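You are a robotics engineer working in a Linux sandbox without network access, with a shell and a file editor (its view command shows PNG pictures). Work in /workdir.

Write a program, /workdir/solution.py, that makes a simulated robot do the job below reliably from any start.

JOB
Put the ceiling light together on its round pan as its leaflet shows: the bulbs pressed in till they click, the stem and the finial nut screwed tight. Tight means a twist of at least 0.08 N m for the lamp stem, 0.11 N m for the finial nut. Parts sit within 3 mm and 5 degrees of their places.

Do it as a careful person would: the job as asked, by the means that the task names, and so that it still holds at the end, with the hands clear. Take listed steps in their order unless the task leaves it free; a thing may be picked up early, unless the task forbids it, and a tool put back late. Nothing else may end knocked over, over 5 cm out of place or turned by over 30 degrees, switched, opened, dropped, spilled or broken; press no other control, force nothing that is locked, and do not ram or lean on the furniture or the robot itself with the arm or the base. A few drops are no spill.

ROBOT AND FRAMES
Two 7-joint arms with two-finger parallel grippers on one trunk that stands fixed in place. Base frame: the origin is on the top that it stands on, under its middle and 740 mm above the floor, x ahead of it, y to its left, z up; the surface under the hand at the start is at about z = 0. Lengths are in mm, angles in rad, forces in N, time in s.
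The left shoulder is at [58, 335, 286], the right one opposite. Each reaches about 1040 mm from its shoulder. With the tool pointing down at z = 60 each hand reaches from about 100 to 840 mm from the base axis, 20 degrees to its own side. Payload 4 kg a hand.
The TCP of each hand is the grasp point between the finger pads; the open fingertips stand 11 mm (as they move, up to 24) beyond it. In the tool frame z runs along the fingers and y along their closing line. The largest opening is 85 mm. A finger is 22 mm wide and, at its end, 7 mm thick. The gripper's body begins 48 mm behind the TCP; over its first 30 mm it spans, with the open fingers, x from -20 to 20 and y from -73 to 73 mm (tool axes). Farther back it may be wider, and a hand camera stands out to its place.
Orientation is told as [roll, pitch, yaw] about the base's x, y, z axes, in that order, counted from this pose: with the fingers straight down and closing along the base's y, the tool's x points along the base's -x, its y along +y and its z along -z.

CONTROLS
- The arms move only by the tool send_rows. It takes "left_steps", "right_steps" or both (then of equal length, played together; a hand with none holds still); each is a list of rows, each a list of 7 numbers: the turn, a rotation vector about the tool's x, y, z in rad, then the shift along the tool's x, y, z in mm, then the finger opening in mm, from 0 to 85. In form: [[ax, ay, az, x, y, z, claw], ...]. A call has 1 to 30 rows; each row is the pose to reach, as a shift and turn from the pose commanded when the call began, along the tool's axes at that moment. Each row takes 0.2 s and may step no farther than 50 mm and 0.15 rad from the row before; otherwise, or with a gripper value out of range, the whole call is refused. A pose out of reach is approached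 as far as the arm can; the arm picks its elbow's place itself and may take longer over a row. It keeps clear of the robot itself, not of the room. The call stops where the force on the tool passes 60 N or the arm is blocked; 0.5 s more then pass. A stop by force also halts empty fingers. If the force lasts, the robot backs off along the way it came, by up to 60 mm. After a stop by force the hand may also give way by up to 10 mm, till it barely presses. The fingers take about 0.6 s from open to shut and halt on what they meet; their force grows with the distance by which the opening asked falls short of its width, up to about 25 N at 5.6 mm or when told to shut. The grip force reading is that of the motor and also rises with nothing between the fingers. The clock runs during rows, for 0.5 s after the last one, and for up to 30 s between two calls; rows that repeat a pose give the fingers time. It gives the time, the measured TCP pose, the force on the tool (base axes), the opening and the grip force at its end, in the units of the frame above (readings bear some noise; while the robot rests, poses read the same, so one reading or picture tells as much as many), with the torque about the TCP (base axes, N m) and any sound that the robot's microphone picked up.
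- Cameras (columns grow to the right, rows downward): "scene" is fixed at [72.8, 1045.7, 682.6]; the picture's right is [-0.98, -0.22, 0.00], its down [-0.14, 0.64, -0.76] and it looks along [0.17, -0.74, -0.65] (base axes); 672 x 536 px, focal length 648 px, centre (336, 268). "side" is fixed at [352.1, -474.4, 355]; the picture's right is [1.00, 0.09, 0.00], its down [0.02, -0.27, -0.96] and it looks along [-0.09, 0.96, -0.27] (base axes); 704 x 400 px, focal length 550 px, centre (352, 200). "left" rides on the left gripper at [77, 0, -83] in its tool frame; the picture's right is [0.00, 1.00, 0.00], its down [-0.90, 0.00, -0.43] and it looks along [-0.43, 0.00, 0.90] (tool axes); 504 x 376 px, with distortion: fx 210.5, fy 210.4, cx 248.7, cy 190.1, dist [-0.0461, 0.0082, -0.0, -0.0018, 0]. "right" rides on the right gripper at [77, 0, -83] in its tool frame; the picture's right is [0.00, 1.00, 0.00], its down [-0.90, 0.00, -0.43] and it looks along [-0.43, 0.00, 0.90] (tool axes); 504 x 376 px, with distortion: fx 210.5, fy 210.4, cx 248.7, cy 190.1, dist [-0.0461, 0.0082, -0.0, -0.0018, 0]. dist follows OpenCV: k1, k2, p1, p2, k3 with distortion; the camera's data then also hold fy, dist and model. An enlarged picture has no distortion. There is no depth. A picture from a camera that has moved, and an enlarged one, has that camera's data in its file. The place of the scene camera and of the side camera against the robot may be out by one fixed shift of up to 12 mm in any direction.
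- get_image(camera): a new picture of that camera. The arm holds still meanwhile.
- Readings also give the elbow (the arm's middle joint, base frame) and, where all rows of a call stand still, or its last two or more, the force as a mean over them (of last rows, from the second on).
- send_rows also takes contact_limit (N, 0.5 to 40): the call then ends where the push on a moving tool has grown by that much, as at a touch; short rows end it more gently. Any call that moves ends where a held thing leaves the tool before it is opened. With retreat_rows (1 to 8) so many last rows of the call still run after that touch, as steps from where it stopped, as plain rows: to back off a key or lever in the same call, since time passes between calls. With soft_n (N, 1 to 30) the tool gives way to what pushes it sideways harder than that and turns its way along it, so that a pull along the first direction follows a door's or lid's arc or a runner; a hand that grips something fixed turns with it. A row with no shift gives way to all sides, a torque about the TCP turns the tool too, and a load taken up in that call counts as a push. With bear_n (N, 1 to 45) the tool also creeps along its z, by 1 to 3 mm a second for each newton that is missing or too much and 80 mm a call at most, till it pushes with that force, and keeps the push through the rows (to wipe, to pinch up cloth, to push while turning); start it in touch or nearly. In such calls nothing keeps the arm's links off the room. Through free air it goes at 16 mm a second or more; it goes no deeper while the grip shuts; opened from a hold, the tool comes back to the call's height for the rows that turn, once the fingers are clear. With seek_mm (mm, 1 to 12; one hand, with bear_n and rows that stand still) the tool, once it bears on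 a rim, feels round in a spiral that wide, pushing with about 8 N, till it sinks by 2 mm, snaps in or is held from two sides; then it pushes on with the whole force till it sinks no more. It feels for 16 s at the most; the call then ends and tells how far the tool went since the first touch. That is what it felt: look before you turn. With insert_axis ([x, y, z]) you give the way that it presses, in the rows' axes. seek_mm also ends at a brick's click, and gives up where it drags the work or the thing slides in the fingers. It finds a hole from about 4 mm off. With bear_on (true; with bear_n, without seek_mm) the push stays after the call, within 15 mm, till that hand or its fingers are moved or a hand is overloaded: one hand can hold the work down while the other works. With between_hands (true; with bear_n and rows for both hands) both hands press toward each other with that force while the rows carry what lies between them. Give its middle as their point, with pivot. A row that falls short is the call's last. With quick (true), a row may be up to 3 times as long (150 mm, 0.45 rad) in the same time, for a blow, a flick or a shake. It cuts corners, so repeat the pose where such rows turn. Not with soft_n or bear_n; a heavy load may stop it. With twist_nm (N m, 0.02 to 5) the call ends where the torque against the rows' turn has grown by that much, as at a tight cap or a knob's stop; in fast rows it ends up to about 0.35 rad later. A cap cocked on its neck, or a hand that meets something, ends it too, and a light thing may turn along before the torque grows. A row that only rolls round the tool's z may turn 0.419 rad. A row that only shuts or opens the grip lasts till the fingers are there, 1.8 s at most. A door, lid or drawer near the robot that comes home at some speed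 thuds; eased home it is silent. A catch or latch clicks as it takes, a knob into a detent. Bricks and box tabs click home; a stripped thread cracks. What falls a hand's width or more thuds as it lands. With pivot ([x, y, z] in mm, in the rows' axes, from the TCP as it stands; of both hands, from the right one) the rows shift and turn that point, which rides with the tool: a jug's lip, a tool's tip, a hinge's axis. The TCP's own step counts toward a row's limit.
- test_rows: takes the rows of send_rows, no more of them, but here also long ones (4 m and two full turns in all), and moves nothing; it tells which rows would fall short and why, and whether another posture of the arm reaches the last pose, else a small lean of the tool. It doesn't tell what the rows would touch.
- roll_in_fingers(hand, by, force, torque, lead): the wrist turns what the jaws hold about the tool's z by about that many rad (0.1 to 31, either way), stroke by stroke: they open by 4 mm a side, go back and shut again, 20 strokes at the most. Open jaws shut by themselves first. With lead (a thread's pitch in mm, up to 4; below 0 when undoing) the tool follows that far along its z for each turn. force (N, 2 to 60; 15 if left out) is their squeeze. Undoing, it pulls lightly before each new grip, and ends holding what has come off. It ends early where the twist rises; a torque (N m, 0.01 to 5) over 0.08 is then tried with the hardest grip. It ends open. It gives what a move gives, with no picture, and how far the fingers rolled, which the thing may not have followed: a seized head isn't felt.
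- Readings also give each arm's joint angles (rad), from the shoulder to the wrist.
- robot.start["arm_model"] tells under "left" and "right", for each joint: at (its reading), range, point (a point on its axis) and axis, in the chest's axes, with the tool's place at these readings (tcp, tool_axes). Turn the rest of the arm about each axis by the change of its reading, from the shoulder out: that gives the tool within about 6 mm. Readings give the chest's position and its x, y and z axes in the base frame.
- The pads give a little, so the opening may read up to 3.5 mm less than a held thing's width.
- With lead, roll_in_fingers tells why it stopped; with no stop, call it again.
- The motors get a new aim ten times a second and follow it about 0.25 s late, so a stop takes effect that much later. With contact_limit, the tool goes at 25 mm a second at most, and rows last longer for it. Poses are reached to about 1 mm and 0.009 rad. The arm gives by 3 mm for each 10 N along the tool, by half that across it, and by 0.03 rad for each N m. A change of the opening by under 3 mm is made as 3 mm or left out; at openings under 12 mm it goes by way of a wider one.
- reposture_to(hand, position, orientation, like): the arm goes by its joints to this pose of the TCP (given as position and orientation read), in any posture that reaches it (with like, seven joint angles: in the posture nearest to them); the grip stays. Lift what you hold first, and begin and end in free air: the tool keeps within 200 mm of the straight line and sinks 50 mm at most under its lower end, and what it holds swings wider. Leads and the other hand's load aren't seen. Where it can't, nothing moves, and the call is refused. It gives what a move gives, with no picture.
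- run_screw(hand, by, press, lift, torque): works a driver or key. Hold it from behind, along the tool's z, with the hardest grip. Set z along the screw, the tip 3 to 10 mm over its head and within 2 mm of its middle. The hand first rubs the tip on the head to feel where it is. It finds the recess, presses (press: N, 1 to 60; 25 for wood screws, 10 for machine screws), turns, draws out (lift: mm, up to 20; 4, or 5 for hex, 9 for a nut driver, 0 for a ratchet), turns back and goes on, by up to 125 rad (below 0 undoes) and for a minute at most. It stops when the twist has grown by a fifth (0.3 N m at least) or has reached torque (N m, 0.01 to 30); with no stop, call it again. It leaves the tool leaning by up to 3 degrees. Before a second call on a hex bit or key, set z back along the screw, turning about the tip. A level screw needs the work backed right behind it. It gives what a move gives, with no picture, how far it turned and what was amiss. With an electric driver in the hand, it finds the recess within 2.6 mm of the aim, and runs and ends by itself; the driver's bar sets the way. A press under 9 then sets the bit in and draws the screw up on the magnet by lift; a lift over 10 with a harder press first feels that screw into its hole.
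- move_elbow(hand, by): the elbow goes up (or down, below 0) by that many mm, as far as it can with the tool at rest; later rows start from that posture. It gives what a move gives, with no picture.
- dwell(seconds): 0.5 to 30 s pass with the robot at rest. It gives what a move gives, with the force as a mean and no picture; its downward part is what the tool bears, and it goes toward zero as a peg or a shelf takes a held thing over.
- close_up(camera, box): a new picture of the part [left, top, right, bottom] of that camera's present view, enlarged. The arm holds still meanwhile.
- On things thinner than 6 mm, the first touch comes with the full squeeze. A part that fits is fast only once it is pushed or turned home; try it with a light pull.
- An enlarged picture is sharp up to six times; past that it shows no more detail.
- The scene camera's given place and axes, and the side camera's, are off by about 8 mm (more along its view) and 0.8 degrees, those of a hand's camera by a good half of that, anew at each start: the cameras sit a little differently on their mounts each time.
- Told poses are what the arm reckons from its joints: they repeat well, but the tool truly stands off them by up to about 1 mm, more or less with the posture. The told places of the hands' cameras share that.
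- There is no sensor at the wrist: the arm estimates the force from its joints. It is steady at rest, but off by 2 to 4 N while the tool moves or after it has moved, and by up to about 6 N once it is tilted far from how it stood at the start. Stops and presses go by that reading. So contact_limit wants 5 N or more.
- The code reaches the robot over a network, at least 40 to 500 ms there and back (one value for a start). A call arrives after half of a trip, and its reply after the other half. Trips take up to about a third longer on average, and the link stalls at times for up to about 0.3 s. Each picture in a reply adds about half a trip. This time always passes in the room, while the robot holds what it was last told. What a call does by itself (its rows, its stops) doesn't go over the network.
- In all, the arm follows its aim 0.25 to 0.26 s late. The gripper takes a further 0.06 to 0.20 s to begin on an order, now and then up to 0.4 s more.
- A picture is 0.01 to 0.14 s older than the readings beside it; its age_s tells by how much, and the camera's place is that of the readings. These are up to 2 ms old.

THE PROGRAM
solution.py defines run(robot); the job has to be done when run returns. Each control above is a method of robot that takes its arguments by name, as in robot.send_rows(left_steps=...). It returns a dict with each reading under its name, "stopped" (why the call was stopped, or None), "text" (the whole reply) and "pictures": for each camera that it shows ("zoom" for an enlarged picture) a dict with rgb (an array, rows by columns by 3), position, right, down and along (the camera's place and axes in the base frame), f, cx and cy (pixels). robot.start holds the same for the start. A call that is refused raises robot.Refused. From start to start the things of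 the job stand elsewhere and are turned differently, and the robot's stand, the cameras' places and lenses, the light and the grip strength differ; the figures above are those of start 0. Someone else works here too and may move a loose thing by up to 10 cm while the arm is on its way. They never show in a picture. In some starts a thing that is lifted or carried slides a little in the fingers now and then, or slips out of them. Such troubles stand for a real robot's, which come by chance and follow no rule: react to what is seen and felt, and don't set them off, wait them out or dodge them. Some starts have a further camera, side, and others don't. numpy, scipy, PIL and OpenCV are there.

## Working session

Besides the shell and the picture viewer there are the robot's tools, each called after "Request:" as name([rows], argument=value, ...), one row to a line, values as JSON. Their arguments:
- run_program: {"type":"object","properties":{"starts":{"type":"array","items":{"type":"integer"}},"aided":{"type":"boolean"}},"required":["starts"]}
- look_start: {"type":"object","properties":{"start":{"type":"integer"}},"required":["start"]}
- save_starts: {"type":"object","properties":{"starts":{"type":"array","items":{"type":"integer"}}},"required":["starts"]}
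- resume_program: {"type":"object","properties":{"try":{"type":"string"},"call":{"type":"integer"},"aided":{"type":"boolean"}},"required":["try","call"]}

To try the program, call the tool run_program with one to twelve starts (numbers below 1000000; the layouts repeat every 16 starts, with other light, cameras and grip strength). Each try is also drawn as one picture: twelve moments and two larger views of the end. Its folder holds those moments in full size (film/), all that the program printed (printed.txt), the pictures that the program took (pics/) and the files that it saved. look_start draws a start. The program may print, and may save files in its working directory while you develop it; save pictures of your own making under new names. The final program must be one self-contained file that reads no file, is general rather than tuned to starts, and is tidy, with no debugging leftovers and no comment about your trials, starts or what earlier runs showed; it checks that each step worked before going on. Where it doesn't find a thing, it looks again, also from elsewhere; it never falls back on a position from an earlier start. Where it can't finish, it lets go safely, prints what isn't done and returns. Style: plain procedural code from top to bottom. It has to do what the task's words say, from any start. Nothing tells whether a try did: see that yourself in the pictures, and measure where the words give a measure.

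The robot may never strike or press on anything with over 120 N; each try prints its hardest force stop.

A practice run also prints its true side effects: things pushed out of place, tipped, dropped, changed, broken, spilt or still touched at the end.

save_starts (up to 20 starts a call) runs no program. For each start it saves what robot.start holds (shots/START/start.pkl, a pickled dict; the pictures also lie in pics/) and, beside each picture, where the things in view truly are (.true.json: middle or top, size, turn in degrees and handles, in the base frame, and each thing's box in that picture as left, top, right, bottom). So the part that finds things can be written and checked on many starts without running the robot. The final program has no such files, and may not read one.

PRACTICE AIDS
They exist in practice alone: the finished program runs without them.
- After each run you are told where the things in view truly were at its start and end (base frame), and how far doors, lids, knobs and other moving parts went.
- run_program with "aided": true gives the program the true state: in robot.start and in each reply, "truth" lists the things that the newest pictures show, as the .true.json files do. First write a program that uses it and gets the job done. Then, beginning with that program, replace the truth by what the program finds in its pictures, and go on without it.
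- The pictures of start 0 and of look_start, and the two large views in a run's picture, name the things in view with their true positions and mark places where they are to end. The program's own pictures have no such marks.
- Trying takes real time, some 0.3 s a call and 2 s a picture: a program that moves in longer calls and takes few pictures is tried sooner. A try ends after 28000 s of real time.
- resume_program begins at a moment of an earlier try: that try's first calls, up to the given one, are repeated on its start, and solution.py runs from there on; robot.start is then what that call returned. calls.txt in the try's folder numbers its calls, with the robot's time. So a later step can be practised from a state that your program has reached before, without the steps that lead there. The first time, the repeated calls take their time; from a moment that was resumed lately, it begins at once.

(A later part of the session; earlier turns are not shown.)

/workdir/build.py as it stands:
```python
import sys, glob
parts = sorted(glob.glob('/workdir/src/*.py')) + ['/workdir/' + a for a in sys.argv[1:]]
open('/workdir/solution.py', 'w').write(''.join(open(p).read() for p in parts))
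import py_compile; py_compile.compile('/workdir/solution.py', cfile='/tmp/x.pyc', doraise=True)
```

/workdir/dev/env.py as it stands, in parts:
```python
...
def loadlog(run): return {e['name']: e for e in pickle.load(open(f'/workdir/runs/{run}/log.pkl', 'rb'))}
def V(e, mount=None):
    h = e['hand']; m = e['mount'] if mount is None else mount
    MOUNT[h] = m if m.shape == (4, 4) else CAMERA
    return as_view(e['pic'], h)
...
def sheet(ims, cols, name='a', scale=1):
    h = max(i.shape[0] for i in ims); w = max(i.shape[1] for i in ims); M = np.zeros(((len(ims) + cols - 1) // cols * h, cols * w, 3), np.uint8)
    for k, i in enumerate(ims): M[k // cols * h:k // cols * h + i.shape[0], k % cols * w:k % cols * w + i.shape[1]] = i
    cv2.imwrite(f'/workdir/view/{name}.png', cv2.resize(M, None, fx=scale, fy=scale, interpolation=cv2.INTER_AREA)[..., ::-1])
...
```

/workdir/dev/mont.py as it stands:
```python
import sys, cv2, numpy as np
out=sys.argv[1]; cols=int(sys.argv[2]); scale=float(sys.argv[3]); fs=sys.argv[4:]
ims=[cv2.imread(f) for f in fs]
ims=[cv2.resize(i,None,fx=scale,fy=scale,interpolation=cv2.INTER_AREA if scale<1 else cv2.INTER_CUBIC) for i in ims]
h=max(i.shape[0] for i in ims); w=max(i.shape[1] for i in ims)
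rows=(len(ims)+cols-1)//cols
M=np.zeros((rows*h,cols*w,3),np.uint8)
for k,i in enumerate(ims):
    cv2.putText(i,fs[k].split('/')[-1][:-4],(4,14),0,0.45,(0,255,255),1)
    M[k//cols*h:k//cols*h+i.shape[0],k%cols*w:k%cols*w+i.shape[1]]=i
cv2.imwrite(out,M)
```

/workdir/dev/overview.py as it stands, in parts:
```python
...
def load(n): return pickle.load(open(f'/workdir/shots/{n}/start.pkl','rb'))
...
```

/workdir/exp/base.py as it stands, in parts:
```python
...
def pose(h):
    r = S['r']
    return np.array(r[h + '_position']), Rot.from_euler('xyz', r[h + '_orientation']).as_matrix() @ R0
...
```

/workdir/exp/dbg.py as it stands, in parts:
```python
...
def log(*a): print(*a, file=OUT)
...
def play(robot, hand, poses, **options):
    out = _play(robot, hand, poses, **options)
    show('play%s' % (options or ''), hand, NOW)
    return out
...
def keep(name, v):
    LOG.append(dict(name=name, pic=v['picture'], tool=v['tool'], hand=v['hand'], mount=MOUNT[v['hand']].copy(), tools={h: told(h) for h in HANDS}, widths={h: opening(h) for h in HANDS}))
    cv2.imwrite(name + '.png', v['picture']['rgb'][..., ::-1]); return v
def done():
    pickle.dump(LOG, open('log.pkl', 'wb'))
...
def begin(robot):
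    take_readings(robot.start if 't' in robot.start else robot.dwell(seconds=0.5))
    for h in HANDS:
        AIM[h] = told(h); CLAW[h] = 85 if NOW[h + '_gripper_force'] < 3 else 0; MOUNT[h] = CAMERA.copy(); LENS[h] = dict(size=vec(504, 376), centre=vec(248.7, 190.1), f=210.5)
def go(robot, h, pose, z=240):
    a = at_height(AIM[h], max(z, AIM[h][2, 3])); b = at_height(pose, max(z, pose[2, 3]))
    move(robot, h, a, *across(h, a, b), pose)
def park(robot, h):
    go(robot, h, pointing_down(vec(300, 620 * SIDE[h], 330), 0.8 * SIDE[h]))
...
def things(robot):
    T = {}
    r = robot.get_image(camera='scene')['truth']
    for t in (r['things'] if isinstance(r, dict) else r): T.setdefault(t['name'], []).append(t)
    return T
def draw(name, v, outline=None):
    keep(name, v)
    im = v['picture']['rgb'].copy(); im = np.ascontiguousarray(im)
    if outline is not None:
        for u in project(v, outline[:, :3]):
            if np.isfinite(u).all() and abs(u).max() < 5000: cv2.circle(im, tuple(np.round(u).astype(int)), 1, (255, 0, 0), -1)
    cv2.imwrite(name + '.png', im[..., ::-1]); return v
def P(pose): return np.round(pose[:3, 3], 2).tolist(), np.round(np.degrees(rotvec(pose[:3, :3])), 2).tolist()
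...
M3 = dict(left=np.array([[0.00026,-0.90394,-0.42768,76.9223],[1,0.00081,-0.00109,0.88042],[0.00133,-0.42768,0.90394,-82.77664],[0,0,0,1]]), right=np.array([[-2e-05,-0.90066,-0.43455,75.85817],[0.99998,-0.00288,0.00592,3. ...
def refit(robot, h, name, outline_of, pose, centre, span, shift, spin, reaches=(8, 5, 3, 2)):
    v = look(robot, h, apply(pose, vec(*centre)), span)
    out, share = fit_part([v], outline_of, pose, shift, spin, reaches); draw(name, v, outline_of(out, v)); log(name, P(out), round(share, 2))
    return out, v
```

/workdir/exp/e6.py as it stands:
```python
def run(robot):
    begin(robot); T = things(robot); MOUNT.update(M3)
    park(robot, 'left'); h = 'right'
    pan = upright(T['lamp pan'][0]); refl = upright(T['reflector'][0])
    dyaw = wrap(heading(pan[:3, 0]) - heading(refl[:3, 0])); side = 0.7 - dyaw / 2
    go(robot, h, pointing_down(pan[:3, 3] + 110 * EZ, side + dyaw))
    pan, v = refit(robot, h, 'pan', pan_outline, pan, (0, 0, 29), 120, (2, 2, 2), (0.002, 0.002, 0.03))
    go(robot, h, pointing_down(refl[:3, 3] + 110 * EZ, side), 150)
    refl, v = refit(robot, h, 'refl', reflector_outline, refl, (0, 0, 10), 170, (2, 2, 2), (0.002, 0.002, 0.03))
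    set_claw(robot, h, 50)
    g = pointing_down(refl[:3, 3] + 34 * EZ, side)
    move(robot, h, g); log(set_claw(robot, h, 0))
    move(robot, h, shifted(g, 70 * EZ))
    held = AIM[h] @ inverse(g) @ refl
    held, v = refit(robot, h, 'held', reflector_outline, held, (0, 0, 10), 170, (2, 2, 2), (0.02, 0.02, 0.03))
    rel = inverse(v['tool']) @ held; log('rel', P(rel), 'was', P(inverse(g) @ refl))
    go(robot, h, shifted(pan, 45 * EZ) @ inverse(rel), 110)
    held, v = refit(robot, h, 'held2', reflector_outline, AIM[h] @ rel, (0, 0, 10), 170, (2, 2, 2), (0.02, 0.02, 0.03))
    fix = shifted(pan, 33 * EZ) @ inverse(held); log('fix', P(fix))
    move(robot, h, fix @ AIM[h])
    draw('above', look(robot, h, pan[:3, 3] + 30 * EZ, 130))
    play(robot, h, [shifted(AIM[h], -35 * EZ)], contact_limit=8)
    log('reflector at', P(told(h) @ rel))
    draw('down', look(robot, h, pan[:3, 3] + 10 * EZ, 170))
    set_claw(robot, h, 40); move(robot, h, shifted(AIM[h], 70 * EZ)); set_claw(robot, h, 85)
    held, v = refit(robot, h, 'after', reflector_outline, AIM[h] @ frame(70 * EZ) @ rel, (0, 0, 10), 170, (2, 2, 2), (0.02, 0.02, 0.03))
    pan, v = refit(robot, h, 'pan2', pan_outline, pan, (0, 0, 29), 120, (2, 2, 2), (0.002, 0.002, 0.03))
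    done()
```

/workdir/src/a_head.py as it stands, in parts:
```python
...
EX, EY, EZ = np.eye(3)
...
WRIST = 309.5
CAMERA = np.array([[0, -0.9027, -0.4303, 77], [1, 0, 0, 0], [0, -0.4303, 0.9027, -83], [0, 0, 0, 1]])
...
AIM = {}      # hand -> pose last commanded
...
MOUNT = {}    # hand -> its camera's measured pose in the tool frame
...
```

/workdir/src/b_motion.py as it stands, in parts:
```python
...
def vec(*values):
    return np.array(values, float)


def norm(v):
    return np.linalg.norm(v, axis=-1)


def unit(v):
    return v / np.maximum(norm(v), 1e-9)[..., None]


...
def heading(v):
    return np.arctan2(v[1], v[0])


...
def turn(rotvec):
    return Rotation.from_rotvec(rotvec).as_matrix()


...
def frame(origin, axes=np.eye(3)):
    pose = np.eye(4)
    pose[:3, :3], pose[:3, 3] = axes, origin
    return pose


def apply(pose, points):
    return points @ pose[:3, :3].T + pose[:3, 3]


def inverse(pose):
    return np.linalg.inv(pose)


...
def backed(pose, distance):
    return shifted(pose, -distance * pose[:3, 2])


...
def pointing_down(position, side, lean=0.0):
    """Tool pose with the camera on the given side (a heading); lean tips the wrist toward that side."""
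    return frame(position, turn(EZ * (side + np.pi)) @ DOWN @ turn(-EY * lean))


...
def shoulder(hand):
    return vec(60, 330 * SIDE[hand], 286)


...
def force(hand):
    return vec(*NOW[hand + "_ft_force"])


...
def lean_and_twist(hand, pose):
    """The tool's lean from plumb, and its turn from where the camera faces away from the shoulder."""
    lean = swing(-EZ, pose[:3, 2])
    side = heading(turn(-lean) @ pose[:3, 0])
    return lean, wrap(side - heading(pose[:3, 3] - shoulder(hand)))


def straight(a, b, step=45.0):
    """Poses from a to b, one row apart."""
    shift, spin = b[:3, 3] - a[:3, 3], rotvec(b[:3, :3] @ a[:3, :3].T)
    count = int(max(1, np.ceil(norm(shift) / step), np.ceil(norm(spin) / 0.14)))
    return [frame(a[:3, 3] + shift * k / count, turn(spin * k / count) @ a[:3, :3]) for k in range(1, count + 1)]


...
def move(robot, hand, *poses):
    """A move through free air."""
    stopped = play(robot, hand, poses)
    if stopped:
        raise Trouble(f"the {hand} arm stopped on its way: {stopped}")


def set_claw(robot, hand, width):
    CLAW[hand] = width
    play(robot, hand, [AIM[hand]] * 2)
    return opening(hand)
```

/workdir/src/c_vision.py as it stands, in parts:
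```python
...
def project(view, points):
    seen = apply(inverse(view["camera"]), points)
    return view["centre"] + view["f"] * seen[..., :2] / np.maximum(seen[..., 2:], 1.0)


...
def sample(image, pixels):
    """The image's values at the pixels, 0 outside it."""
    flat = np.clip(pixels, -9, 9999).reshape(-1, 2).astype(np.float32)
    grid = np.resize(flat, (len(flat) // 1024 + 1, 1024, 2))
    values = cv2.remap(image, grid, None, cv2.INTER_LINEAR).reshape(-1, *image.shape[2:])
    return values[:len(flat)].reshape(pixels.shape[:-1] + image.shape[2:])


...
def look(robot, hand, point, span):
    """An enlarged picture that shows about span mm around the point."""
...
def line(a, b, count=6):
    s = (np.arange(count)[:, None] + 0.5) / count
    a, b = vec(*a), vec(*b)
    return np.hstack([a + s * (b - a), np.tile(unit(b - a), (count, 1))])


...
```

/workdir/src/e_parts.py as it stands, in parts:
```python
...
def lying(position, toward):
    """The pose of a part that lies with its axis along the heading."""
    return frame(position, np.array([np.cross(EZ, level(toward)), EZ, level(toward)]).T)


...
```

Request:
run_program(starts=[3], aided=true)

```text
start 3: the program crashed; ended at 30 s after 10 calls; force stops 0; side effects: none; picture: runs/010_start3/film.png
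truly, at the start (base frame, mm): lamp pan middle [305.0, 10.0, 15.0], turned -90.0 degrees; reflector middle [247.0, -223.0, 20.0], turned -16.0 degrees; dome shade middle [384.0, 291.0, 59.0], turned -177.0 degrees; trim ring middle [477.0, 119.0, 4.0], turned -113.0 degrees; light bulb middle [465.0, -106.0, 11.0], turned 38.0 degrees; light bulb middle [382.0, -358.0, 11.0], turned -110.0 degrees; light bulb middle [368.0, -152.0, 11.0], turned 169.0 degrees; lamp stem middle [473.0, 1.0, 68.0], turned -97.0 degrees; finial nut middle [395.0, 148.0, 13.0], turned 59.0 degrees; leaflet middle [616.0, -1.0, 133.0], turned -90.0 degrees; stem block middle [473.0, 1.0, 13.0], turned -97.0 degrees; bulb block middle [420.0, -190.0, 9.0], turned -90.0 degrees; sign post middle [355.0, -420.0, 47.0], turned -90.0 degrees; ball cap middle [270.0, -425.0, 18.0], turned -90.0 degrees
truly, at the end (base frame, mm): lamp pan middle [305.0, 10.0, 15.0], turned -90.0 degrees; reflector middle [247.0, -223.0, 20.0], turned -16.0 degrees; dome shade middle [384.0, 291.0, 59.0], turned -177.0 degrees; trim ring middle [477.0, 119.0, 4.0], turned -113.0 degrees; light bulb middle [465.0, -106.0, 11.0], turned 38.0 degrees; light bulb middle [382.0, -358.0, 11.0], turned -110.0 degrees; light bulb middle [368.0, -152.0, 11.0], turned 169.0 degrees; lamp stem middle [473.0, 1.0, 68.0], turned -97.0 degrees; finial nut middle [395.0, 148.0, 13.0], turned 59.0 degrees; bulb block middle [420.0, -190.0, 9.0], turned -90.0 degrees; ball cap middle [270.0, -425.0, 18.0], turned -90.0 degrees; sign post middle [355.0, -420.0, 47.0], turned -90.0 degrees; zero tile middle [359.0, -508.0, 38.0], turned -90.0 degrees; stem block middle [473.0, 1.0, 13.0], turned -97.0 degrees; nine tile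 middle [359.0, -560.0, 38.0], turned -90.0 degrees; five tile middle [359.0, -612.0, 38.0], turned -90.0 degrees
Traceback (most recent call last):
  File "solution.py", line 514, in run
    move(robot, h, g); log(set_claw(robot, h, 0))
    ~~~~^^^^^^^^^^^^^
  File "solution.py", line 177, in move
    raise Trouble(f"the {hand} arm stopped on its way: {stopped}")
<run_path>.Trouble: the right arm stopped on its way: row 2 (row 2: joint 4 at its end (1 is at the shoulder); short by 29.0 mm and 0.0 rad)
```

```bash
cd /workdir; python3 -c "
import pickle, json
s=pickle.load(open('shots/3/start.pkl','rb'))
print(json.dumps(s['arm_model']))
"; cat runs/010_start3/log.txt; python3 dev/mont.py view/a.png 2 1 runs/010_start3/pan.png runs/010_start3/refl.png
```

```text
{"left": {"at": [-0.23161, 0.2899, -0.75817, 1.7106, 0.21066, 1.2247, 2.56371], "range": [[-3.05433, 3.05433], [-2.19911, 2.19911], [-3.05433, 3.05433], [0.03491, 2.53073], [-3.05433, 3.05433], [-2.04204, 2.04204], [-3.05433, 3.05433]], "point": [[60.0, 330.0, -128.3], [58.8, 335.2, 0.0], [115.8, 355.2, 201.6], [171.3, 363.6, 404.5], [332.6, 251.1, 335.1], [416.0, 196.5, 299.1], [415.9, 196.4, 131.7]], "axis": [[0.0, 0.0, -1.0], [-0.2296, 0.9733, 0.0], [0.2782, 0.0656, 0.9583], [0.4745, 0.858, -0.1965], [0.7882, -0.5136, -0.3391], [0.546, 0.8378, 0.0002], [0.0002, 0.0001, -1.0]], "slides": [false, false, false, false, false, false, false], "tcp": [416.0, 196.4, -10.4], "tool_axes": [[-1.0, -0.0004, -0.0002], [-0.0004, 1.0, 0.0001], [0.0002, 0.0001, -1.0]]}, "right": {"at": [0.19844, 0.44052, -0.50824, 1.52123, 0.22113, 1.23779, 2.40245], "range": [[-3.05433, 3.05433], [-2.19911, 2.19911], [-3.05433, 3.05433], [0.03491, 2.53073], [-3.05433, 3.05433], [-2.04204, 2.04204], [-3.05433, 3.05433]], "point": [[60.0, -330.0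, -128.3], [61.1, -335.3, 0.0], [150.3, -323.8, 190.3], [234.3, -301.2, 382.0], [376.1, -163.7, 315.1], [450.0, -96.2, 280.4], [449.8, -96.0, 113.0]], "axis": [[0.0, 0.0, 1.0], [-0.1972, 0.9804, 0.0], [-0.418, -0.0841, -0.9046], [-0.6038, 0.7696, 0.2075], [-0.6986, -0.6363, 0.3272], [-0.6733, 0.7394, 0.0003], [0.0005, 0.0, 1.0]], "slides": [false, false, false, false, false, false, false], "tcp": [449.7, -96.0, -29.1], "tool_axes": [[-1.0, 0.0005, 0.0005], [0.0005, 1.0, 0.0], [-0.0005, 0.0, -1.0]]}}
   10.8 play l [300.2, 620.0, 329.6] [0.005, 0.002, -2.339] w 85.2 g 0.1 F [-0.5, -0.3, -0.5] Tz 0.12 q [0.1, 1.6, -0.0, 1.4, 0.1] el 700  
   18.7 play r [305.3, 9.8, 110.4] [-0.002, -0.003, -3.084] w 85.2 g 0.0 F [1.4, -1.7, 2.5] Tz 0.02 q [0.0, 1.9, -0.0, 0.7, -0.8] el 651  
pan ([304.57, 9.16, -0.14], [0.0, -0.01, -89.99]) 0.98
   23.2 play r [246.7, -223.1, 110.2] [0.0, -0.002, -1.798] w 85.2 g 0.1 F [-0.2, -1.5, 1.1] Tz 0.06 q [-0.1, 2.5, 0.1, 0.5, 0.8] el 700  
refl ([246.4, -223.29, -0.27], [-0.28, 0.04, -16.34]) 0.95
   25.1 play r [246.7, -223.3, 110.1] [0.002, -0.002, -1.798] w 50.0 g 0.1 F [0.0, -1.8, 1.4] Tz 0.05 q [-0.1, 2.5, 0.1, 0.5, 0.8] el 700  
   29.9 play r [248.6, -222.0, 62.8] [-0.004, -0.002, -1.797] w 50.4 g 0.0 F [-0.4, -1.7, 0.9] Tz 0.14 q [-1.5, 2.5, 1.3, 1.1, -0.7] el 512  {'right hand out of reach, approached as far as the arm can': 'row 2 (row 2: joint 4 at its end (1 is at the shoulder); short by 29.0 mm and 0.0 rad)'}
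```

View /workdir/view/a.png

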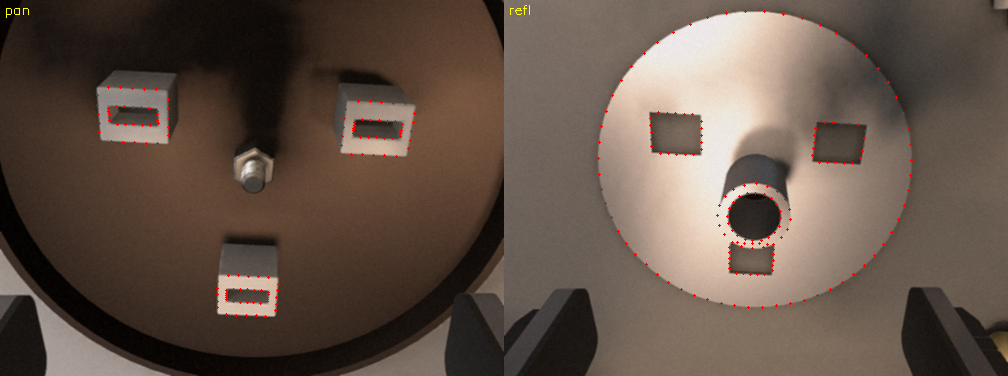

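```bash
cd /workdir; sed -i "s/park(robot, 'left'); h = 'right'/park(robot, 'right'); h = 'left'/; s/side = 0.7 - dyaw \/ 2/side = -1.1 - dyaw \/ 2/" exp/e6.py
python3 - <<'EOF'
s=open('/workdir/exp/e6.py').read()
s=s.replace("    done()\n","""    go(robot, 'left', pointing_down(vec(480, 200, 190), 1.57, 0.0))
    for k, (side, w) in enumerate([(1.57, 85), (1.57, 50), (1.57, 28), (1.57, 0), (0, 28)]):
        if k == 0:
            eye = vec(330, -130, 260); tgt = vec(330, 250, 260)
            along = unit(tgt - eye); down = -EZ; camera = frame(eye, np.array([np.cross(down, along), down, along]).T)
            go(robot, 'right', camera @ inverse(CAMERA))
        go(robot, 'left', pointing_down(vec(330, 250, 200), side - 3.14 * (side > 1), 0.0), 200)
        set_claw(robot, 'left', w)
        keep(f'grip{k}', look(robot, 'right', vec(330, 250, 270), 220))
    done()
""")
open('/workdir/exp/e6.py','w').write(s)
EOF
python3 build.py exp/dbg.py exp/e6.py
```

```text
(no output)
```

Request:
run_program(starts=[3], aided=true)

```text
start 3: the program ran to its end; ended at 82 s after 42 calls; force stops 0; side effects: sign post1 tipped; picture: runs/011_start3/film.png
truly, at the start (base frame, mm): lamp pan middle [305.0, 10.0, 15.0], turned -90.0 degrees; reflector middle [247.0, -223.0, 20.0], turned -16.0 degrees; dome shade middle [384.0, 291.0, 59.0], turned -177.0 degrees; trim ring middle [477.0, 119.0, 4.0], turned -113.0 degrees; light bulb middle [465.0, -106.0, 11.0], turned 38.0 degrees; light bulb middle [382.0, -358.0, 11.0], turned -110.0 degrees; light bulb middle [368.0, -152.0, 11.0], turned 169.0 degrees; lamp stem middle [473.0, 1.0, 68.0], turned -97.0 degrees; finial nut middle [395.0, 148.0, 13.0], turned 59.0 degrees; leaflet middle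 [616.0, -1.0, 133.0], turned -90.0 degrees; stem block middle [473.0, 1.0, 13.0], turned -97.0 degrees; bulb block middle [420.0, -190.0, 9.0], turned -90.0 degrees; sign post middle [355.0, -420.0, 47.0], turned -90.0 degrees; ball cap middle [270.0, -425.0, 18.0], turned -90.0 degrees
truly, at the end (base frame, mm): lamp pan middle [305.0, 10.0, 15.0], turned -90.0 degrees; reflector middle [305.0, 10.0, 28.0], turned -90.0 degrees; dome shade middle [384.0, 291.0, 59.0], turned -177.0 degrees; trim ring middle [477.0, 119.0, 4.0], turned -113.0 degrees; light bulb middle [465.0, -106.0, 11.0], turned 38.0 degrees; light bulb middle [382.0, -358.0, 11.0], turned -110.0 degrees; light bulb middle [368.0, -152.0, 11.0], turned 169.0 degrees; lamp stem middle [473.0, 1.0, 68.0], turned -97.0 degrees; finial nut middle [395.0, 148.0, 13.0], turned 59.0 degrees; stem block middle [473.0, 1.0, 13.0], turned -97.0 degrees; bulb block middle [420.0, -190.0, 9.0], turned -90.0 degrees; leaflet middle [616.0, -1.0, 133.0], turned -90.0 degrees
```

```bash
cd /workdir; cut -c1-220 runs/011_start3/log.txt; cd runs/011_start3; python3 ../../dev/mont.py ../../view/a.png 3 1 held.png held2.png above.png down.png after.png grip0.png grip2.png grip3.png grip4.png
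```

```text
   10.3 play r [300.2, -620.4, 330.4] [-0.005, 0.0, 2.344] w 85.2 g 0.2 F [2.4, -1.5, -1.8] Tz 0.08 q [0.4, 1.6, -0.1, 1.4, 0.2] el 701  
   15.2 play l [304.6, 9.5, 109.9] [0.0, -0.002, 1.396] w 85.2 g 0.0 F [-0.6, 0.3, -0.1] Tz -0.14 q [-0.5, 1.9, 0.3, 0.8, 0.5] el 648  
pan ([304.85, 10.17, -0.49], [-0.02, 0.0, -89.92]) 0.98
   19.7 play l [247.4, -223.0, 110.2] [0.0, -0.003, 2.686] w 85.2 g 0.1 F [0.5, -0.2, 0.2] Tz 0.09 q [-0.1, 1.2, 0.1, 1.1, -0.9] el 569  
refl ([247.25, -222.55, -0.35], [0.01, 0.18, -16.42]) 0.98
   21.6 play l [247.5, -223.0, 110.3] [0.0, -0.002, 2.686] w 50.4 g 0.0 F [0.6, -0.2, 0.3] Tz 0.09 q [-0.1, 1.2, 0.1, 1.1, -0.8] el 569  
   22.8 play l [247.5, -221.8, 34.0] [0.0, -0.002, 2.686] w 50.4 g 0.0 F [1.5, -0.6, -0.5] Tz -0.03 q [-0.1, 1.3, 0.1, 0.9, -0.9] el 537  
   24.4 play l [247.4, -222.3, 33.8] [0.0, -0.002, 2.686] w 28.8 g 27.7 F [1.5, -0.5, -0.2] Tz 0.1 q [-0.1, 1.3, 0.1, 0.9, -0.9] el 537  
28.8
   25.5 play l [247.8, -221.9, 104.1] [0.0, -0.003, 2.684] w 28.8 g 26.9 F [-0.2, -0.5, -1.2] Tz -0.07 q [-0.1, 1.3, 0.1, 1.1, -0.8] el 568  
held ([247.78, -222.1, 70.33], [-0.09, 0.36, -16.67]) 0.82
rel ([0.37, 0.09, 33.81], [179.36, -14.79, 0.22]) was ([-0.0, -0.0, 34.0], [179.34, -15.07, 0.29])
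   29.8 play l [305.3, 10.6, 78.2] [0.0, -0.003, 1.412] w 28.8 g 28.2 F [0.4, -0.3, 0.3] Tz 0.01 q [-0.4, 2.0, 0.4, 0.7, 0.4] el 633  
held2 ([305.05, 10.39, 44.22], [0.14, 0.14, -89.29]) 0.8
fix ([-0.31, 3.03, -11.58], [-0.19, 0.02, -0.64])
   31.0 play l [304.1, 10.9, 66.8] [-0.004, 0.004, 1.396] w 28.8 g 27.6 F [0.8, -0.6, -0.7] Tz 0.08 q [-0.4, 2.0, 0.4, 0.6, 0.4] el 629  
   33.4 play{'contact_limit': 8} l [304.8, 10.4, 41.8] [-0.002, 0.004, 1.398] w 28.8 g 27.6 F [-0.5, -0.3, 0.2] Tz -0.02 q [-0.4, 2.0, 0.5, 0.6, 0.4] el 615 stopped in row 1 (left hand): the force on the tool changed by 
reflector at ([304.69, 9.91, 7.99], [-0.04, -0.13, -90.47])
   35.0 play l [304.9, 10.4, 41.8] [-0.002, 0.004, 1.398] w 40.4 g 0.0 F [-0.4, 0.1, 0.0] Tz -0.04 q [-0.4, 2.0, 0.5, 0.6, 0.4] el 615  
   36.0 play l [304.9, 11.3, 111.5] [-0.004, 0.004, 1.398] w 40.8 g 0.1 F [-0.4, 0.6, -0.7] Tz -0.12 q [-0.5, 1.9, 0.4, 0.8, 0.5] el 648  
   37.5 play l [305.3, 10.2, 111.5] [-0.002, 0.004, 1.398] w 85.2 g 0.0 F [-0.4, 0.8, -0.6] Tz 0.02 q [-0.5, 1.9, 0.4, 0.8, 0.5] el 648  
after ([304.76, 10.08, 7.65], [0.11, 0.09, -90.29]) 0.84
pan2 ([305.02, 10.16, -0.71], [-0.03, -0.01, -89.93]) 0.87
   49.5 play l [480.4, 200.5, 188.9] [-0.002, -0.001, -1.576] w 84.8 g 0.0 F [-0.2, -0.2, 0.3] Tz 0.07 q [0.2, 1.7, -0.1, 1.0, -1.8] el 667  
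   58.6 play r [328.6, -22.1, 229.0] [3.126, 1.118, 1.56] w 85.2 g 0.0 F [-1.3, 0.8, 0.3] Tz -0.47 q [-1.1, 2.2, -0.8, 0.5, 3.0] el 96  {'the right forearm leant on something, up to 13 N': ''}
   64.9 play l [331.3, 250.7, 199.4] [-0.002, -0.002, 1.569] w 85.2 g 0.2 F [1.8, -0.1, 0.5] Tz 0.02 q [-0.4, 2.1, 0.1, 0.9, 1.2] el 704  
   65.9 play l [331.4, 250.6, 199.3] [0.0, -0.002, 1.571] w 85.2 g 0.1 F [1.8, 0.0, 0.5] Tz 0.04 q [-0.4, 2.1, 0.1, 0.9, 1.2] el 704  
   67.7 play l [331.4, 250.6, 199.3] [0.0, -0.002, 1.571] w 85.2 g 0.0 F [1.8, -0.1, 0.5] Tz 0.01 q [-0.4, 2.1, 0.1, 0.9, 1.2] el 704  
   69.2 play l [331.4, 250.6, 199.3] [0.0, -0.002, 1.571] w 50.0 g 0.1 F [1.8, -0.1, 0.6] Tz 0.02 q [-0.4, 2.1, 0.1, 0.9, 1.2] el 704  
   70.9 play l [331.4, 250.6, 199.3] [0.0, -0.002, 1.571] w 50.0 g 0.0 F [1.8, -0.1, 0.6] Tz 0.01 q [-0.4, 2.1, 0.1, 0.9, 1.2] el 704  
   72.4 play l [331.4, 250.6, 199.3] [0.0, -0.002, 1.571] w 28.0 g 0.1 F [1.8, -0.1, 0.6] Tz 0.03 q [-0.4, 2.1, 0.1, 0.9, 1.2] el 704  
   74.2 play l [331.4, 250.6, 199.3] [0.0, -0.002, 1.571] w 28.0 g 0.0 F [1.8, -0.1, 0.6] Tz 0.0 q [-0.4, 2.1, 0.1, 0.9, 1.2] el 704  
   75.7 play l [331.4, 250.6, 199.3] [0.0, -0.002, 1.571] w 0.0 g 22.1 F [1.8, -0.1, 0.5] Tz 0.02 q [-0.4, 2.1, 0.1, 0.9, 1.2] el 704  
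   79.9 play l [330.8, 251.0, 199.5] [0.005, -0.003, 3.138] w 0.0 g 22.1 F [-0.3, -0.4, 0.7] Tz -0.04 q [-0.2, 2.2, 0.0, 0.9, -0.3] el 705  
   81.4 play l [330.9, 251.0, 199.4] [0.005, -0.003, 3.138] w 28.0 g 0.1 F [-0.3, -0.4, 0.6] Tz -0.05 q [-0.2, 2.2, 0.0, 0.9, -0.3] el 705  
```

View /workdir/view/a.png

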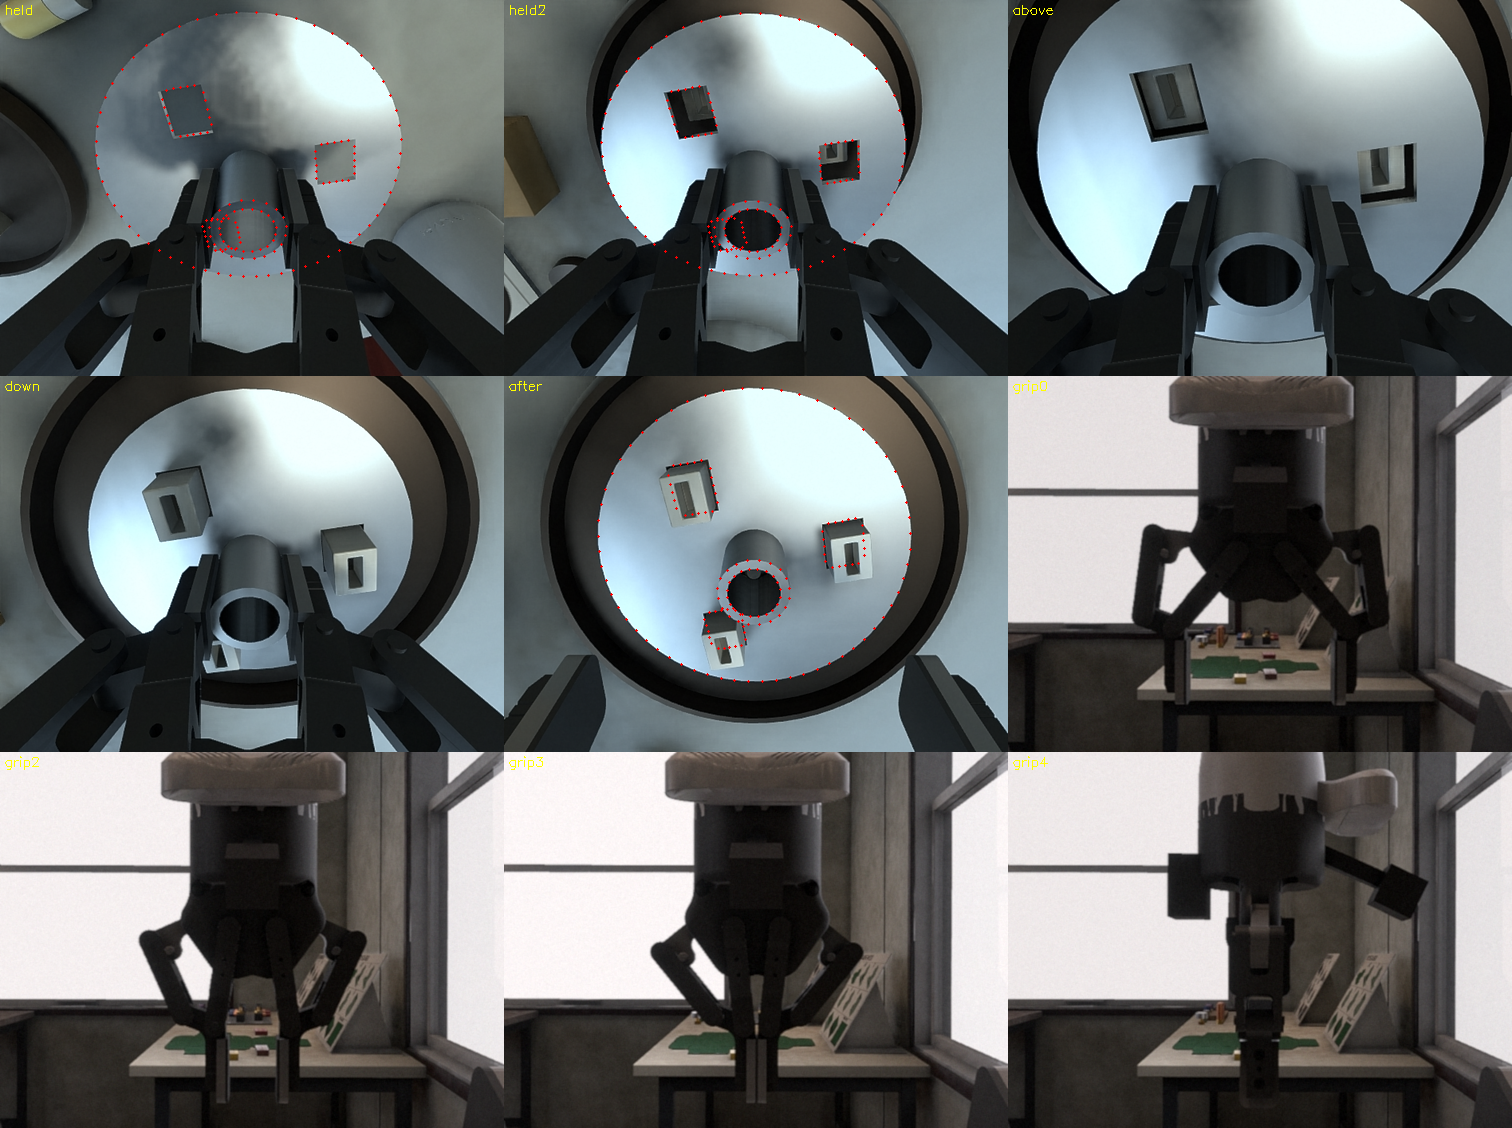

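```bash
cd /workdir; cat > dev/t.py <<'EOF'
exec(open('/workdir/dev/env.py').read())
L = loadlog('011_start3'); ims = []
for name in ['grip0', 'grip2', 'grip4']:
    e = L[name]; v = V(e); T = e['tools']['left']; k = 4
    a, b = np.meshgrid(np.arange(-100, 100, 1 / k), np.arange(-190, 30, 1 / k))
    pts = np.dstack([a, 0 * a, b]) if name == 'grip4' else np.dstack([0 * a, a, b])
    im = np.clip(sample(v['colour'], project(v, apply(T, pts))) ** 0.5 * 18, 0, 255).astype(np.uint8).copy()
    for x in range(-100, 100, 10):
        cv2.line(im, ((x + 100) * k, 0), ((x + 100) * k, im.shape[0]), (255, 0, 0) if x % 50 == 0 else (90, 160, 90), 1)
        if x % 20 == 0: cv2.putText(im, str(x), ((x + 100) * k, 12), 0, 0.4, (0, 0, 255))
    for z in range(-190, 30, 10):
        cv2.line(im, (0, (z + 190) * k), (im.shape[1], (z + 190) * k), (255, 0, 0) if z % 50 == 0 else (90, 160, 90), 1)
        cv2.putText(im, str(z), (0, (z + 190) * k), 0, 0.4, (0, 0, 255))
    ims.append(im)
sheet(ims, 3, scale=0.8)
EOF
python3 dev/t.py
```

```text
(no output)
```

View /workdir/view/a.png

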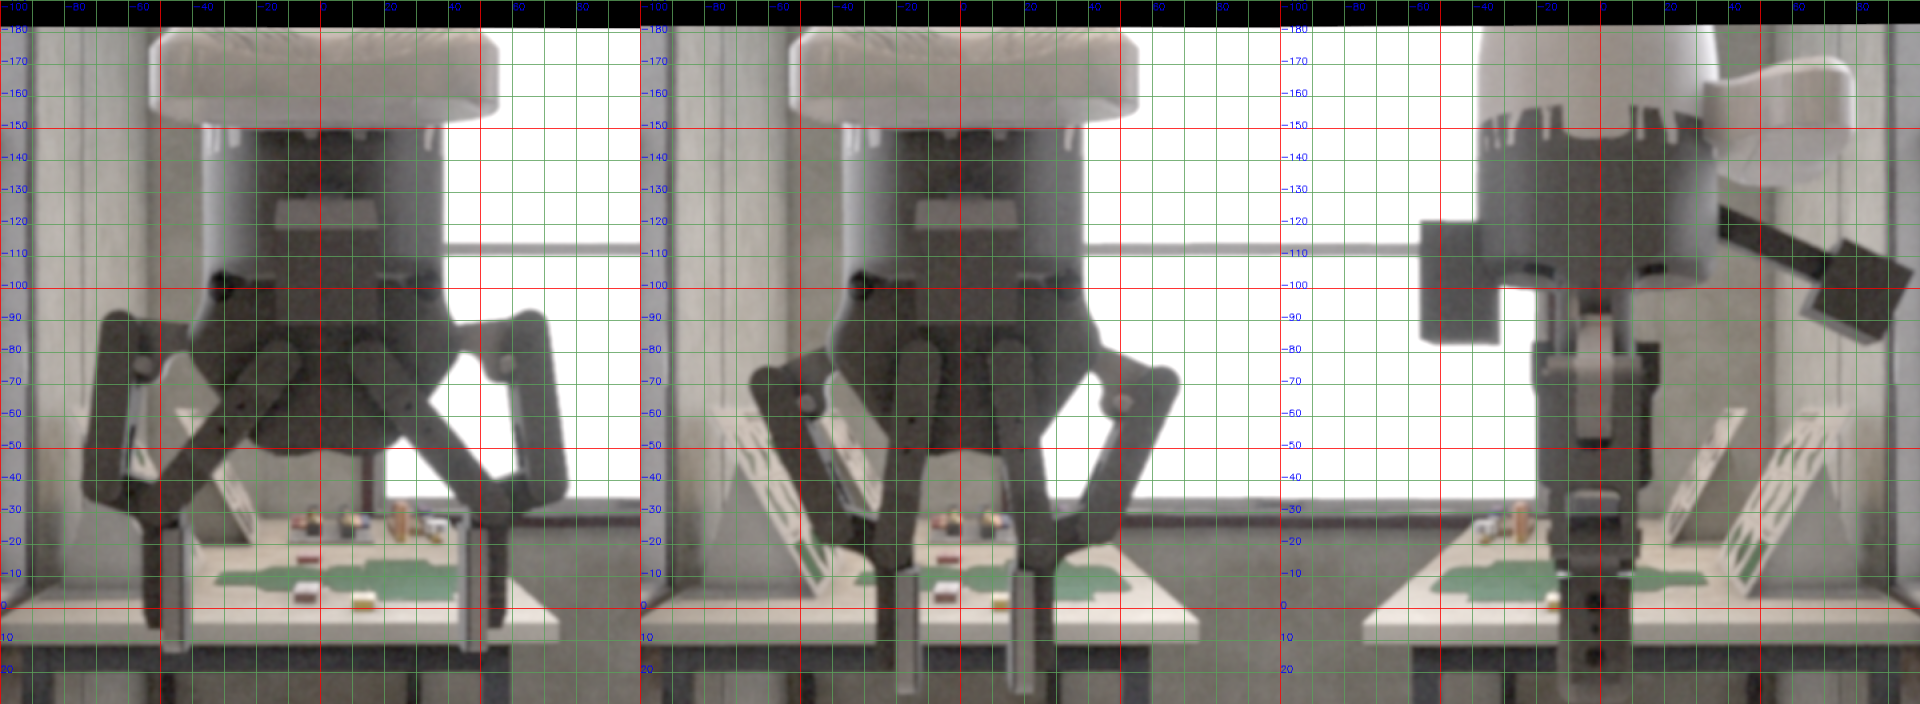

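```bash
cd /workdir
cut -c1-100 runs/011_start3/calls.txt | sed -n 18,28p
python3 - <<'EOF'
s=open('/workdir/src/b_motion.py').read()
s=s.replace('''def straight(a, b''','''def ease(hand, pose):
    """How far the arm is from its limits at the pose: 1 is ample, under 0 is out of reach."""
    wrist = pose[:3, 3] - WRIST * pose[:3, 2] - shoulder(hand)
    span = norm(wrist)
    if not 246 < span < 727:
        return -1.0
    sideways = unit(np.cross(EZ, wrist))
    elbow = 421 * turn(-sideways * np.arccos((421 ** 2 + span ** 2 - 314 ** 2) / (2 * 421 * span))) @ unit(wrist)
    forearm = unit(wrist - elbow)
    hinge = np.cross(forearm, pose[:3, 2])
    swivel = np.arccos(np.clip(unit(hinge) @ sideways, -1, 1))
    bend = np.arctan2(norm(hinge), forearm @ pose[:3, 2])
    roll = np.arctan2(hinge @ pose[:3, 0], -hinge @ pose[:3, 1])
    twist = lean_and_twist(hand, pose)[1]
    return min(1.0, (span - 246) / 30, (727 - span) / 30, (2.0 - swivel) / 0.6, (bend - 0.15) / 0.3, (1.95 - bend) / 0.3,
               (2.9 - max(abs(roll), abs(twist), abs(roll - twist))) / 0.6)


def straight(a, b''')
open('/workdir/src/b_motion.py','w').write(s)
EOF
cat > dev/t.py <<'EOF'
exec(open('/workdir/dev/env.py').read())
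import inspect
for side in (-2.5, -1, 0, 1, 2.2): 
    p = pointing_down(vec(400, 200, 100), side); print(side, lean_and_twist('left', p)[1], ease('left', p))
print('giver left, camera below / above; taker rolls')
for x, y, z in [(330, 0, 200), (380, 0, 200), (420, 0, 220)]:
  for psi in np.radians([50, 60, 70, 80, 90, 100, 110]):
    at = vec(x, y, z)
    g1 = pointing_down(at, psi, np.pi / 4); g2 = pointing_down(at, psi + np.pi, -np.pi / 4)
    t = pointing_down(at, psi + np.pi, np.pi / 4)
    print(x, round(np.degrees(psi)), round(ease('left', g1), 2), round(ease('left', g2), 2), [round(ease('right', t @ frame(np.zeros(3), turn(EZ * r))), 1) for r in np.arange(8) * np.pi / 4])
EOF
python3 dev/t.py | sed 's/np.float64//g'
```

```text
18 33.6 s close_up
19 35.0 s send_rows
20 36.0 s send_rows
21 37.5 s send_rows
22 37.7 s close_up
23 38.1 s close_up
24 45.0 s send_rows
25 49.5 s send_rows
26 56.2 s send_rows
27 58.6 s send_rows
28 64.9 s send_rows
-2.5 -2.134798550211827 1.0
-1 -0.6347985502118272 1.0
0 0.3652014497881728 1.0
1 1.3652014497881728 1.0
2.2 2.565201449788173 0.5579975836863782
giver left, camera below / above; taker rolls
330 50 1.0 0.91 [(-1.8), (-1.8), (-1.8), (-1.8), (-1.8), (-1.8), (-1.8), (-1.8)]
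330 60 1.0 0.95 [(-0.8), (-1.3), (-1.3), (-1.3), (-0.8), (-0.8), (-0.8), (-0.8)]
330 70 1.0 0.97 [(0.1), (-2.0), (-2.0), (-2.0), (0.1), (0.1), (0.1), (0.1)]
330 80 1.0 0.97 [(0.4), (-2.5), (-2.5), (-2.5), (0.6), (0.6), (0.6), (0.6)]
330 90 0.74 0.94 [(0.7), (-2.9), (-2.9), (-0.4), (0.9), 1.0, 1.0, 1.0]
330 100 0.45 0.65 [1.0, (-0.3), (-3.2), (-0.3), (1.0), 1.0, 1.0, 1.0]
330 110 0.07 0.07 [1.0, (0.0), (-3.5), (-0.3), (1.0), 1.0, 1.0, 1.0]
380 50 1.0 0.98 [(-1.4), (-1.4), (-1.4), (-1.4), (-1.4), (-1.4), (-1.4), (-1.4)]
380 60 1.0 1.0 [(-0.3), (-1.8), (-1.8), (-1.8), (-0.3), (-0.3), (-0.3), (-0.3)]
380 70 1.0 1.0 [(0.3), (-2.4), (-2.4), (-2.4), (0.4), (0.4), (0.4), (0.4)]
380 80 1.0 1.0 [(0.6), (-2.8), (-2.8), (-0.3), (0.9), (0.9), (0.9), (0.9)]
380 90 0.88 1.0 [(0.9), (-3.2), (-3.2), (-0.2), 1.0, 1.0, 1.0, 1.0]
380 100 0.59 0.88 [1.0, (-0.1), (-3.5), (-0.2), 1.0, 1.0, 1.0, 1.0]
380 110 0.3 0.4 [1.0, (0.2), (-3.7), (-0.2), 1.0, 1.0, 1.0, 1.0]
420 50 1.0 1.0 [(-0.6), (-1.7), (-1.7), (-1.7), (-0.6), (-0.6), (-0.6), (-0.6)]
420 60 1.0 1.0 [(0.1), (-2.5), (-2.5), (-0.2), (0.3), (0.3), (0.3), (0.3)]
420 70 1.0 1.0 [(0.4), (-2.9), (-2.9), (-0.0), (0.8), (0.8), (0.8), (0.8)]
420 80 1.0 1.0 [(0.7), (-3.2), (-3.2), (0.0), 1.0, 1.0, 1.0, 1.0]
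420 90 0.98 1.0 [(1.0), (-0.3), (-3.5), (-0.0), 1.0, 1.0, 1.0, 1.0]
420 100 0.69 1.0 [1.0, (-0.0), (-3.7), (-0.0), 1.0, 1.0, 1.0, 1.0]
420 110 0.4 0.84 [1.0, (0.3), (-4.0), (-0.1), 1.0, 1.0, 1.0, 1.0]
```

```bash
cd /workdir; cat >> src/e_parts.py <<'EOF'


def tip_of(width):
    """How far the fingertips stand beyond the TCP."""
    return 24.2 - 13 * ((width / 2 - 5) / 37.5) ** 2
EOF
cat > exp/e7.py <<'EOF'
def run(robot):
    begin(robot); T = things(robot); MOUNT.update(M3)
    pan = frame(vec(304.9, 10.1, -0.5), turn(EZ * np.radians(-89.92)))
    park(robot, 'left'); g, t = 'right', 'left'
    b = T['light bulb'][2]; top = np.radians(b['yaw'] - 90); log(b)
    bulb = lying(vec(*b['centre'][:2], 10.5), top) @ frame(-30.5 * EZ)
    side = top + np.pi
    def grasp(bulb): return pointing_down(apply(bulb, 21 * EZ) * vec(1, 1, 0) + (tip_of(21) + 1.5) * EZ, heading(-bulb[:3, 2]))
    go(robot, g, backed(grasp(bulb), 70), 150)
    bulb, v = refit(robot, g, 'lying', bulb_outline, bulb, (0, 0, 30), 80, (2, 0.3, 2), (0.003, 0.05, 0), (14, 8, 5, 3, 2))
    set_claw(robot, g, 30)
    G = grasp(bulb); move(robot, g, backed(G, 20)); play(robot, g, [G], contact_limit=6)
    log(set_claw(robot, g, 0)); rel = inverse(AIM[g]) @ bulb
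    move(robot, g, backed(AIM[g], 70))
    held, v = refit(robot, g, 'held', bulb_outline, AIM[g] @ rel, (0, 0, 25), 70, (0.5, 2, 2), (0.05, 0.01, 0))
    log('rel', P(rel)); rel = inverse(v['tool']) @ held; log('rel', P(rel))
    draw('blade', look(robot, g, apply(held, 5 * EZ), 25))
    G = pointing_down(vec(380, 0, 210), -np.pi / 2, np.pi / 4); go(robot, g, G, 200)
    held = AIM[g] @ rel
    zt = -held[:3, 2]; yt = AIM[g][:3, 1] * -1; xt = np.cross(yt, zt)
    if xt[2] < 0: xt, yt = -xt, -yt
    take = frame(apply(held, (34 + tip_of(21)) * EZ), np.array([xt, yt, zt]).T); log('ease', ease(t, take), ease(g, G))
    go(robot, t, backed(take, 70), 200); set_claw(robot, t, 36)
    seen, v = refit(robot, t, 'meet', bulb_outline, held, (0, 0, 40), 70, (2, 2, 2), (0.01, 0.01, 0))
    log('cross', P(inverse(held) @ seen))
    take = seen @ inverse(held) @ take
    move(robot, t, backed(take, 30)); draw('near', look(robot, t, apply(held, 40 * EZ), 100))
    play(robot, t, [take], contact_limit=6)
    draw('at', look(robot, t, apply(held, 40 * EZ), 100))
    log(set_claw(robot, t, 0), force(g), force(t)); trel = inverse(AIM[t]) @ seen
    set_claw(robot, g, 45); move(robot, g, backed(AIM[g], 60))
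    own, v = refit(robot, t, 'own', bulb_outline, AIM[t] @ trel, (0, 0, 30), 60, (2, 1, 2), (0.01, 0.03, 0))
    log('trel', P(trel)); trel = inverse(v['tool']) @ own; log('trel', P(trel))
    oth, v = refit(robot, g, 'oth', bulb_outline, own, (0, 0, 15), 50, (2, 2, 2), (0.01, 0.03, 0))
    log('cross', P(inverse(own) @ oth))
    for k in range(3):
        move(robot, t, AIM[t] @ frame(np.zeros(3), turn(EZ * 0.5)))
        draw(f'blade{k}', look(robot, g, apply(own, 8 * EZ), 30))
    done()
EOF
python3 build.py exp/dbg.py exp/e7.py
```

```text
(no output)
```

Request:
resume_program(try="011_start3", call=21, aided=true)

```text
start 3: the program ran to its end; ended at 87 s after 32 calls; force stops 0; side effects: light bulb3 is still touched; picture: runs/012_start3/film.png
truly, at the start (base frame, mm): lamp pan middle [305.0, 10.0, 15.0], turned -90.0 degrees; reflector middle [247.0, -223.0, 20.0], turned -16.0 degrees; dome shade middle [384.0, 291.0, 59.0], turned -177.0 degrees; trim ring middle [477.0, 119.0, 4.0], turned -113.0 degrees; light bulb middle [465.0, -106.0, 11.0], turned 38.0 degrees; light bulb middle [382.0, -358.0, 11.0], turned -110.0 degrees; light bulb middle [368.0, -152.0, 11.0], turned 169.0 degrees; lamp stem middle [473.0, 1.0, 68.0], turned -97.0 degrees; finial nut middle [395.0, 148.0, 13.0], turned 59.0 degrees; leaflet middle [616.0, -1.0, 133.0], turned -90.0 degrees; stem block middle [473.0, 1.0, 13.0], turned -97.0 degrees; bulb block middle [420.0, -190.0, 9.0], turned -90.0 degrees; sign post middle [355.0, -420.0, 47.0], turned -90.0 degrees; ball cap middle [270.0, -425.0, 18.0], turned -90.0 degrees
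truly, at the end (base frame, mm): lamp pan middle [305.0, 10.0, 15.0], turned -90.0 degrees; reflector middle [305.0, 10.0, 28.0], turned -90.0 degrees; dome shade middle [384.0, 291.0, 59.0], turned -177.0 degrees; trim ring middle [477.0, 119.0, 4.0], turned -113.0 degrees; light bulb middle [465.0, -106.0, 11.0], turned 38.0 degrees; light bulb middle [382.0, -358.0, 11.0], turned -110.0 degrees; light bulb middle [381.0, 17.0, 206.0], turned -176.0 degrees; lamp stem middle [473.0, 1.0, 68.0], turned -97.0 degrees; finial nut middle [395.0, 148.0, 13.0], turned 59.0 degrees; stem block middle [473.0, 1.0, 13.0], turned -97.0 degrees; leaflet middle [616.0, -1.0, 133.0], turned -90.0 degrees; bulb block middle [420.0, -190.0, 9.0], turned -90.0 degrees; sign post middle [355.0, -420.0, 47.0], turned -90.0 degrees
```

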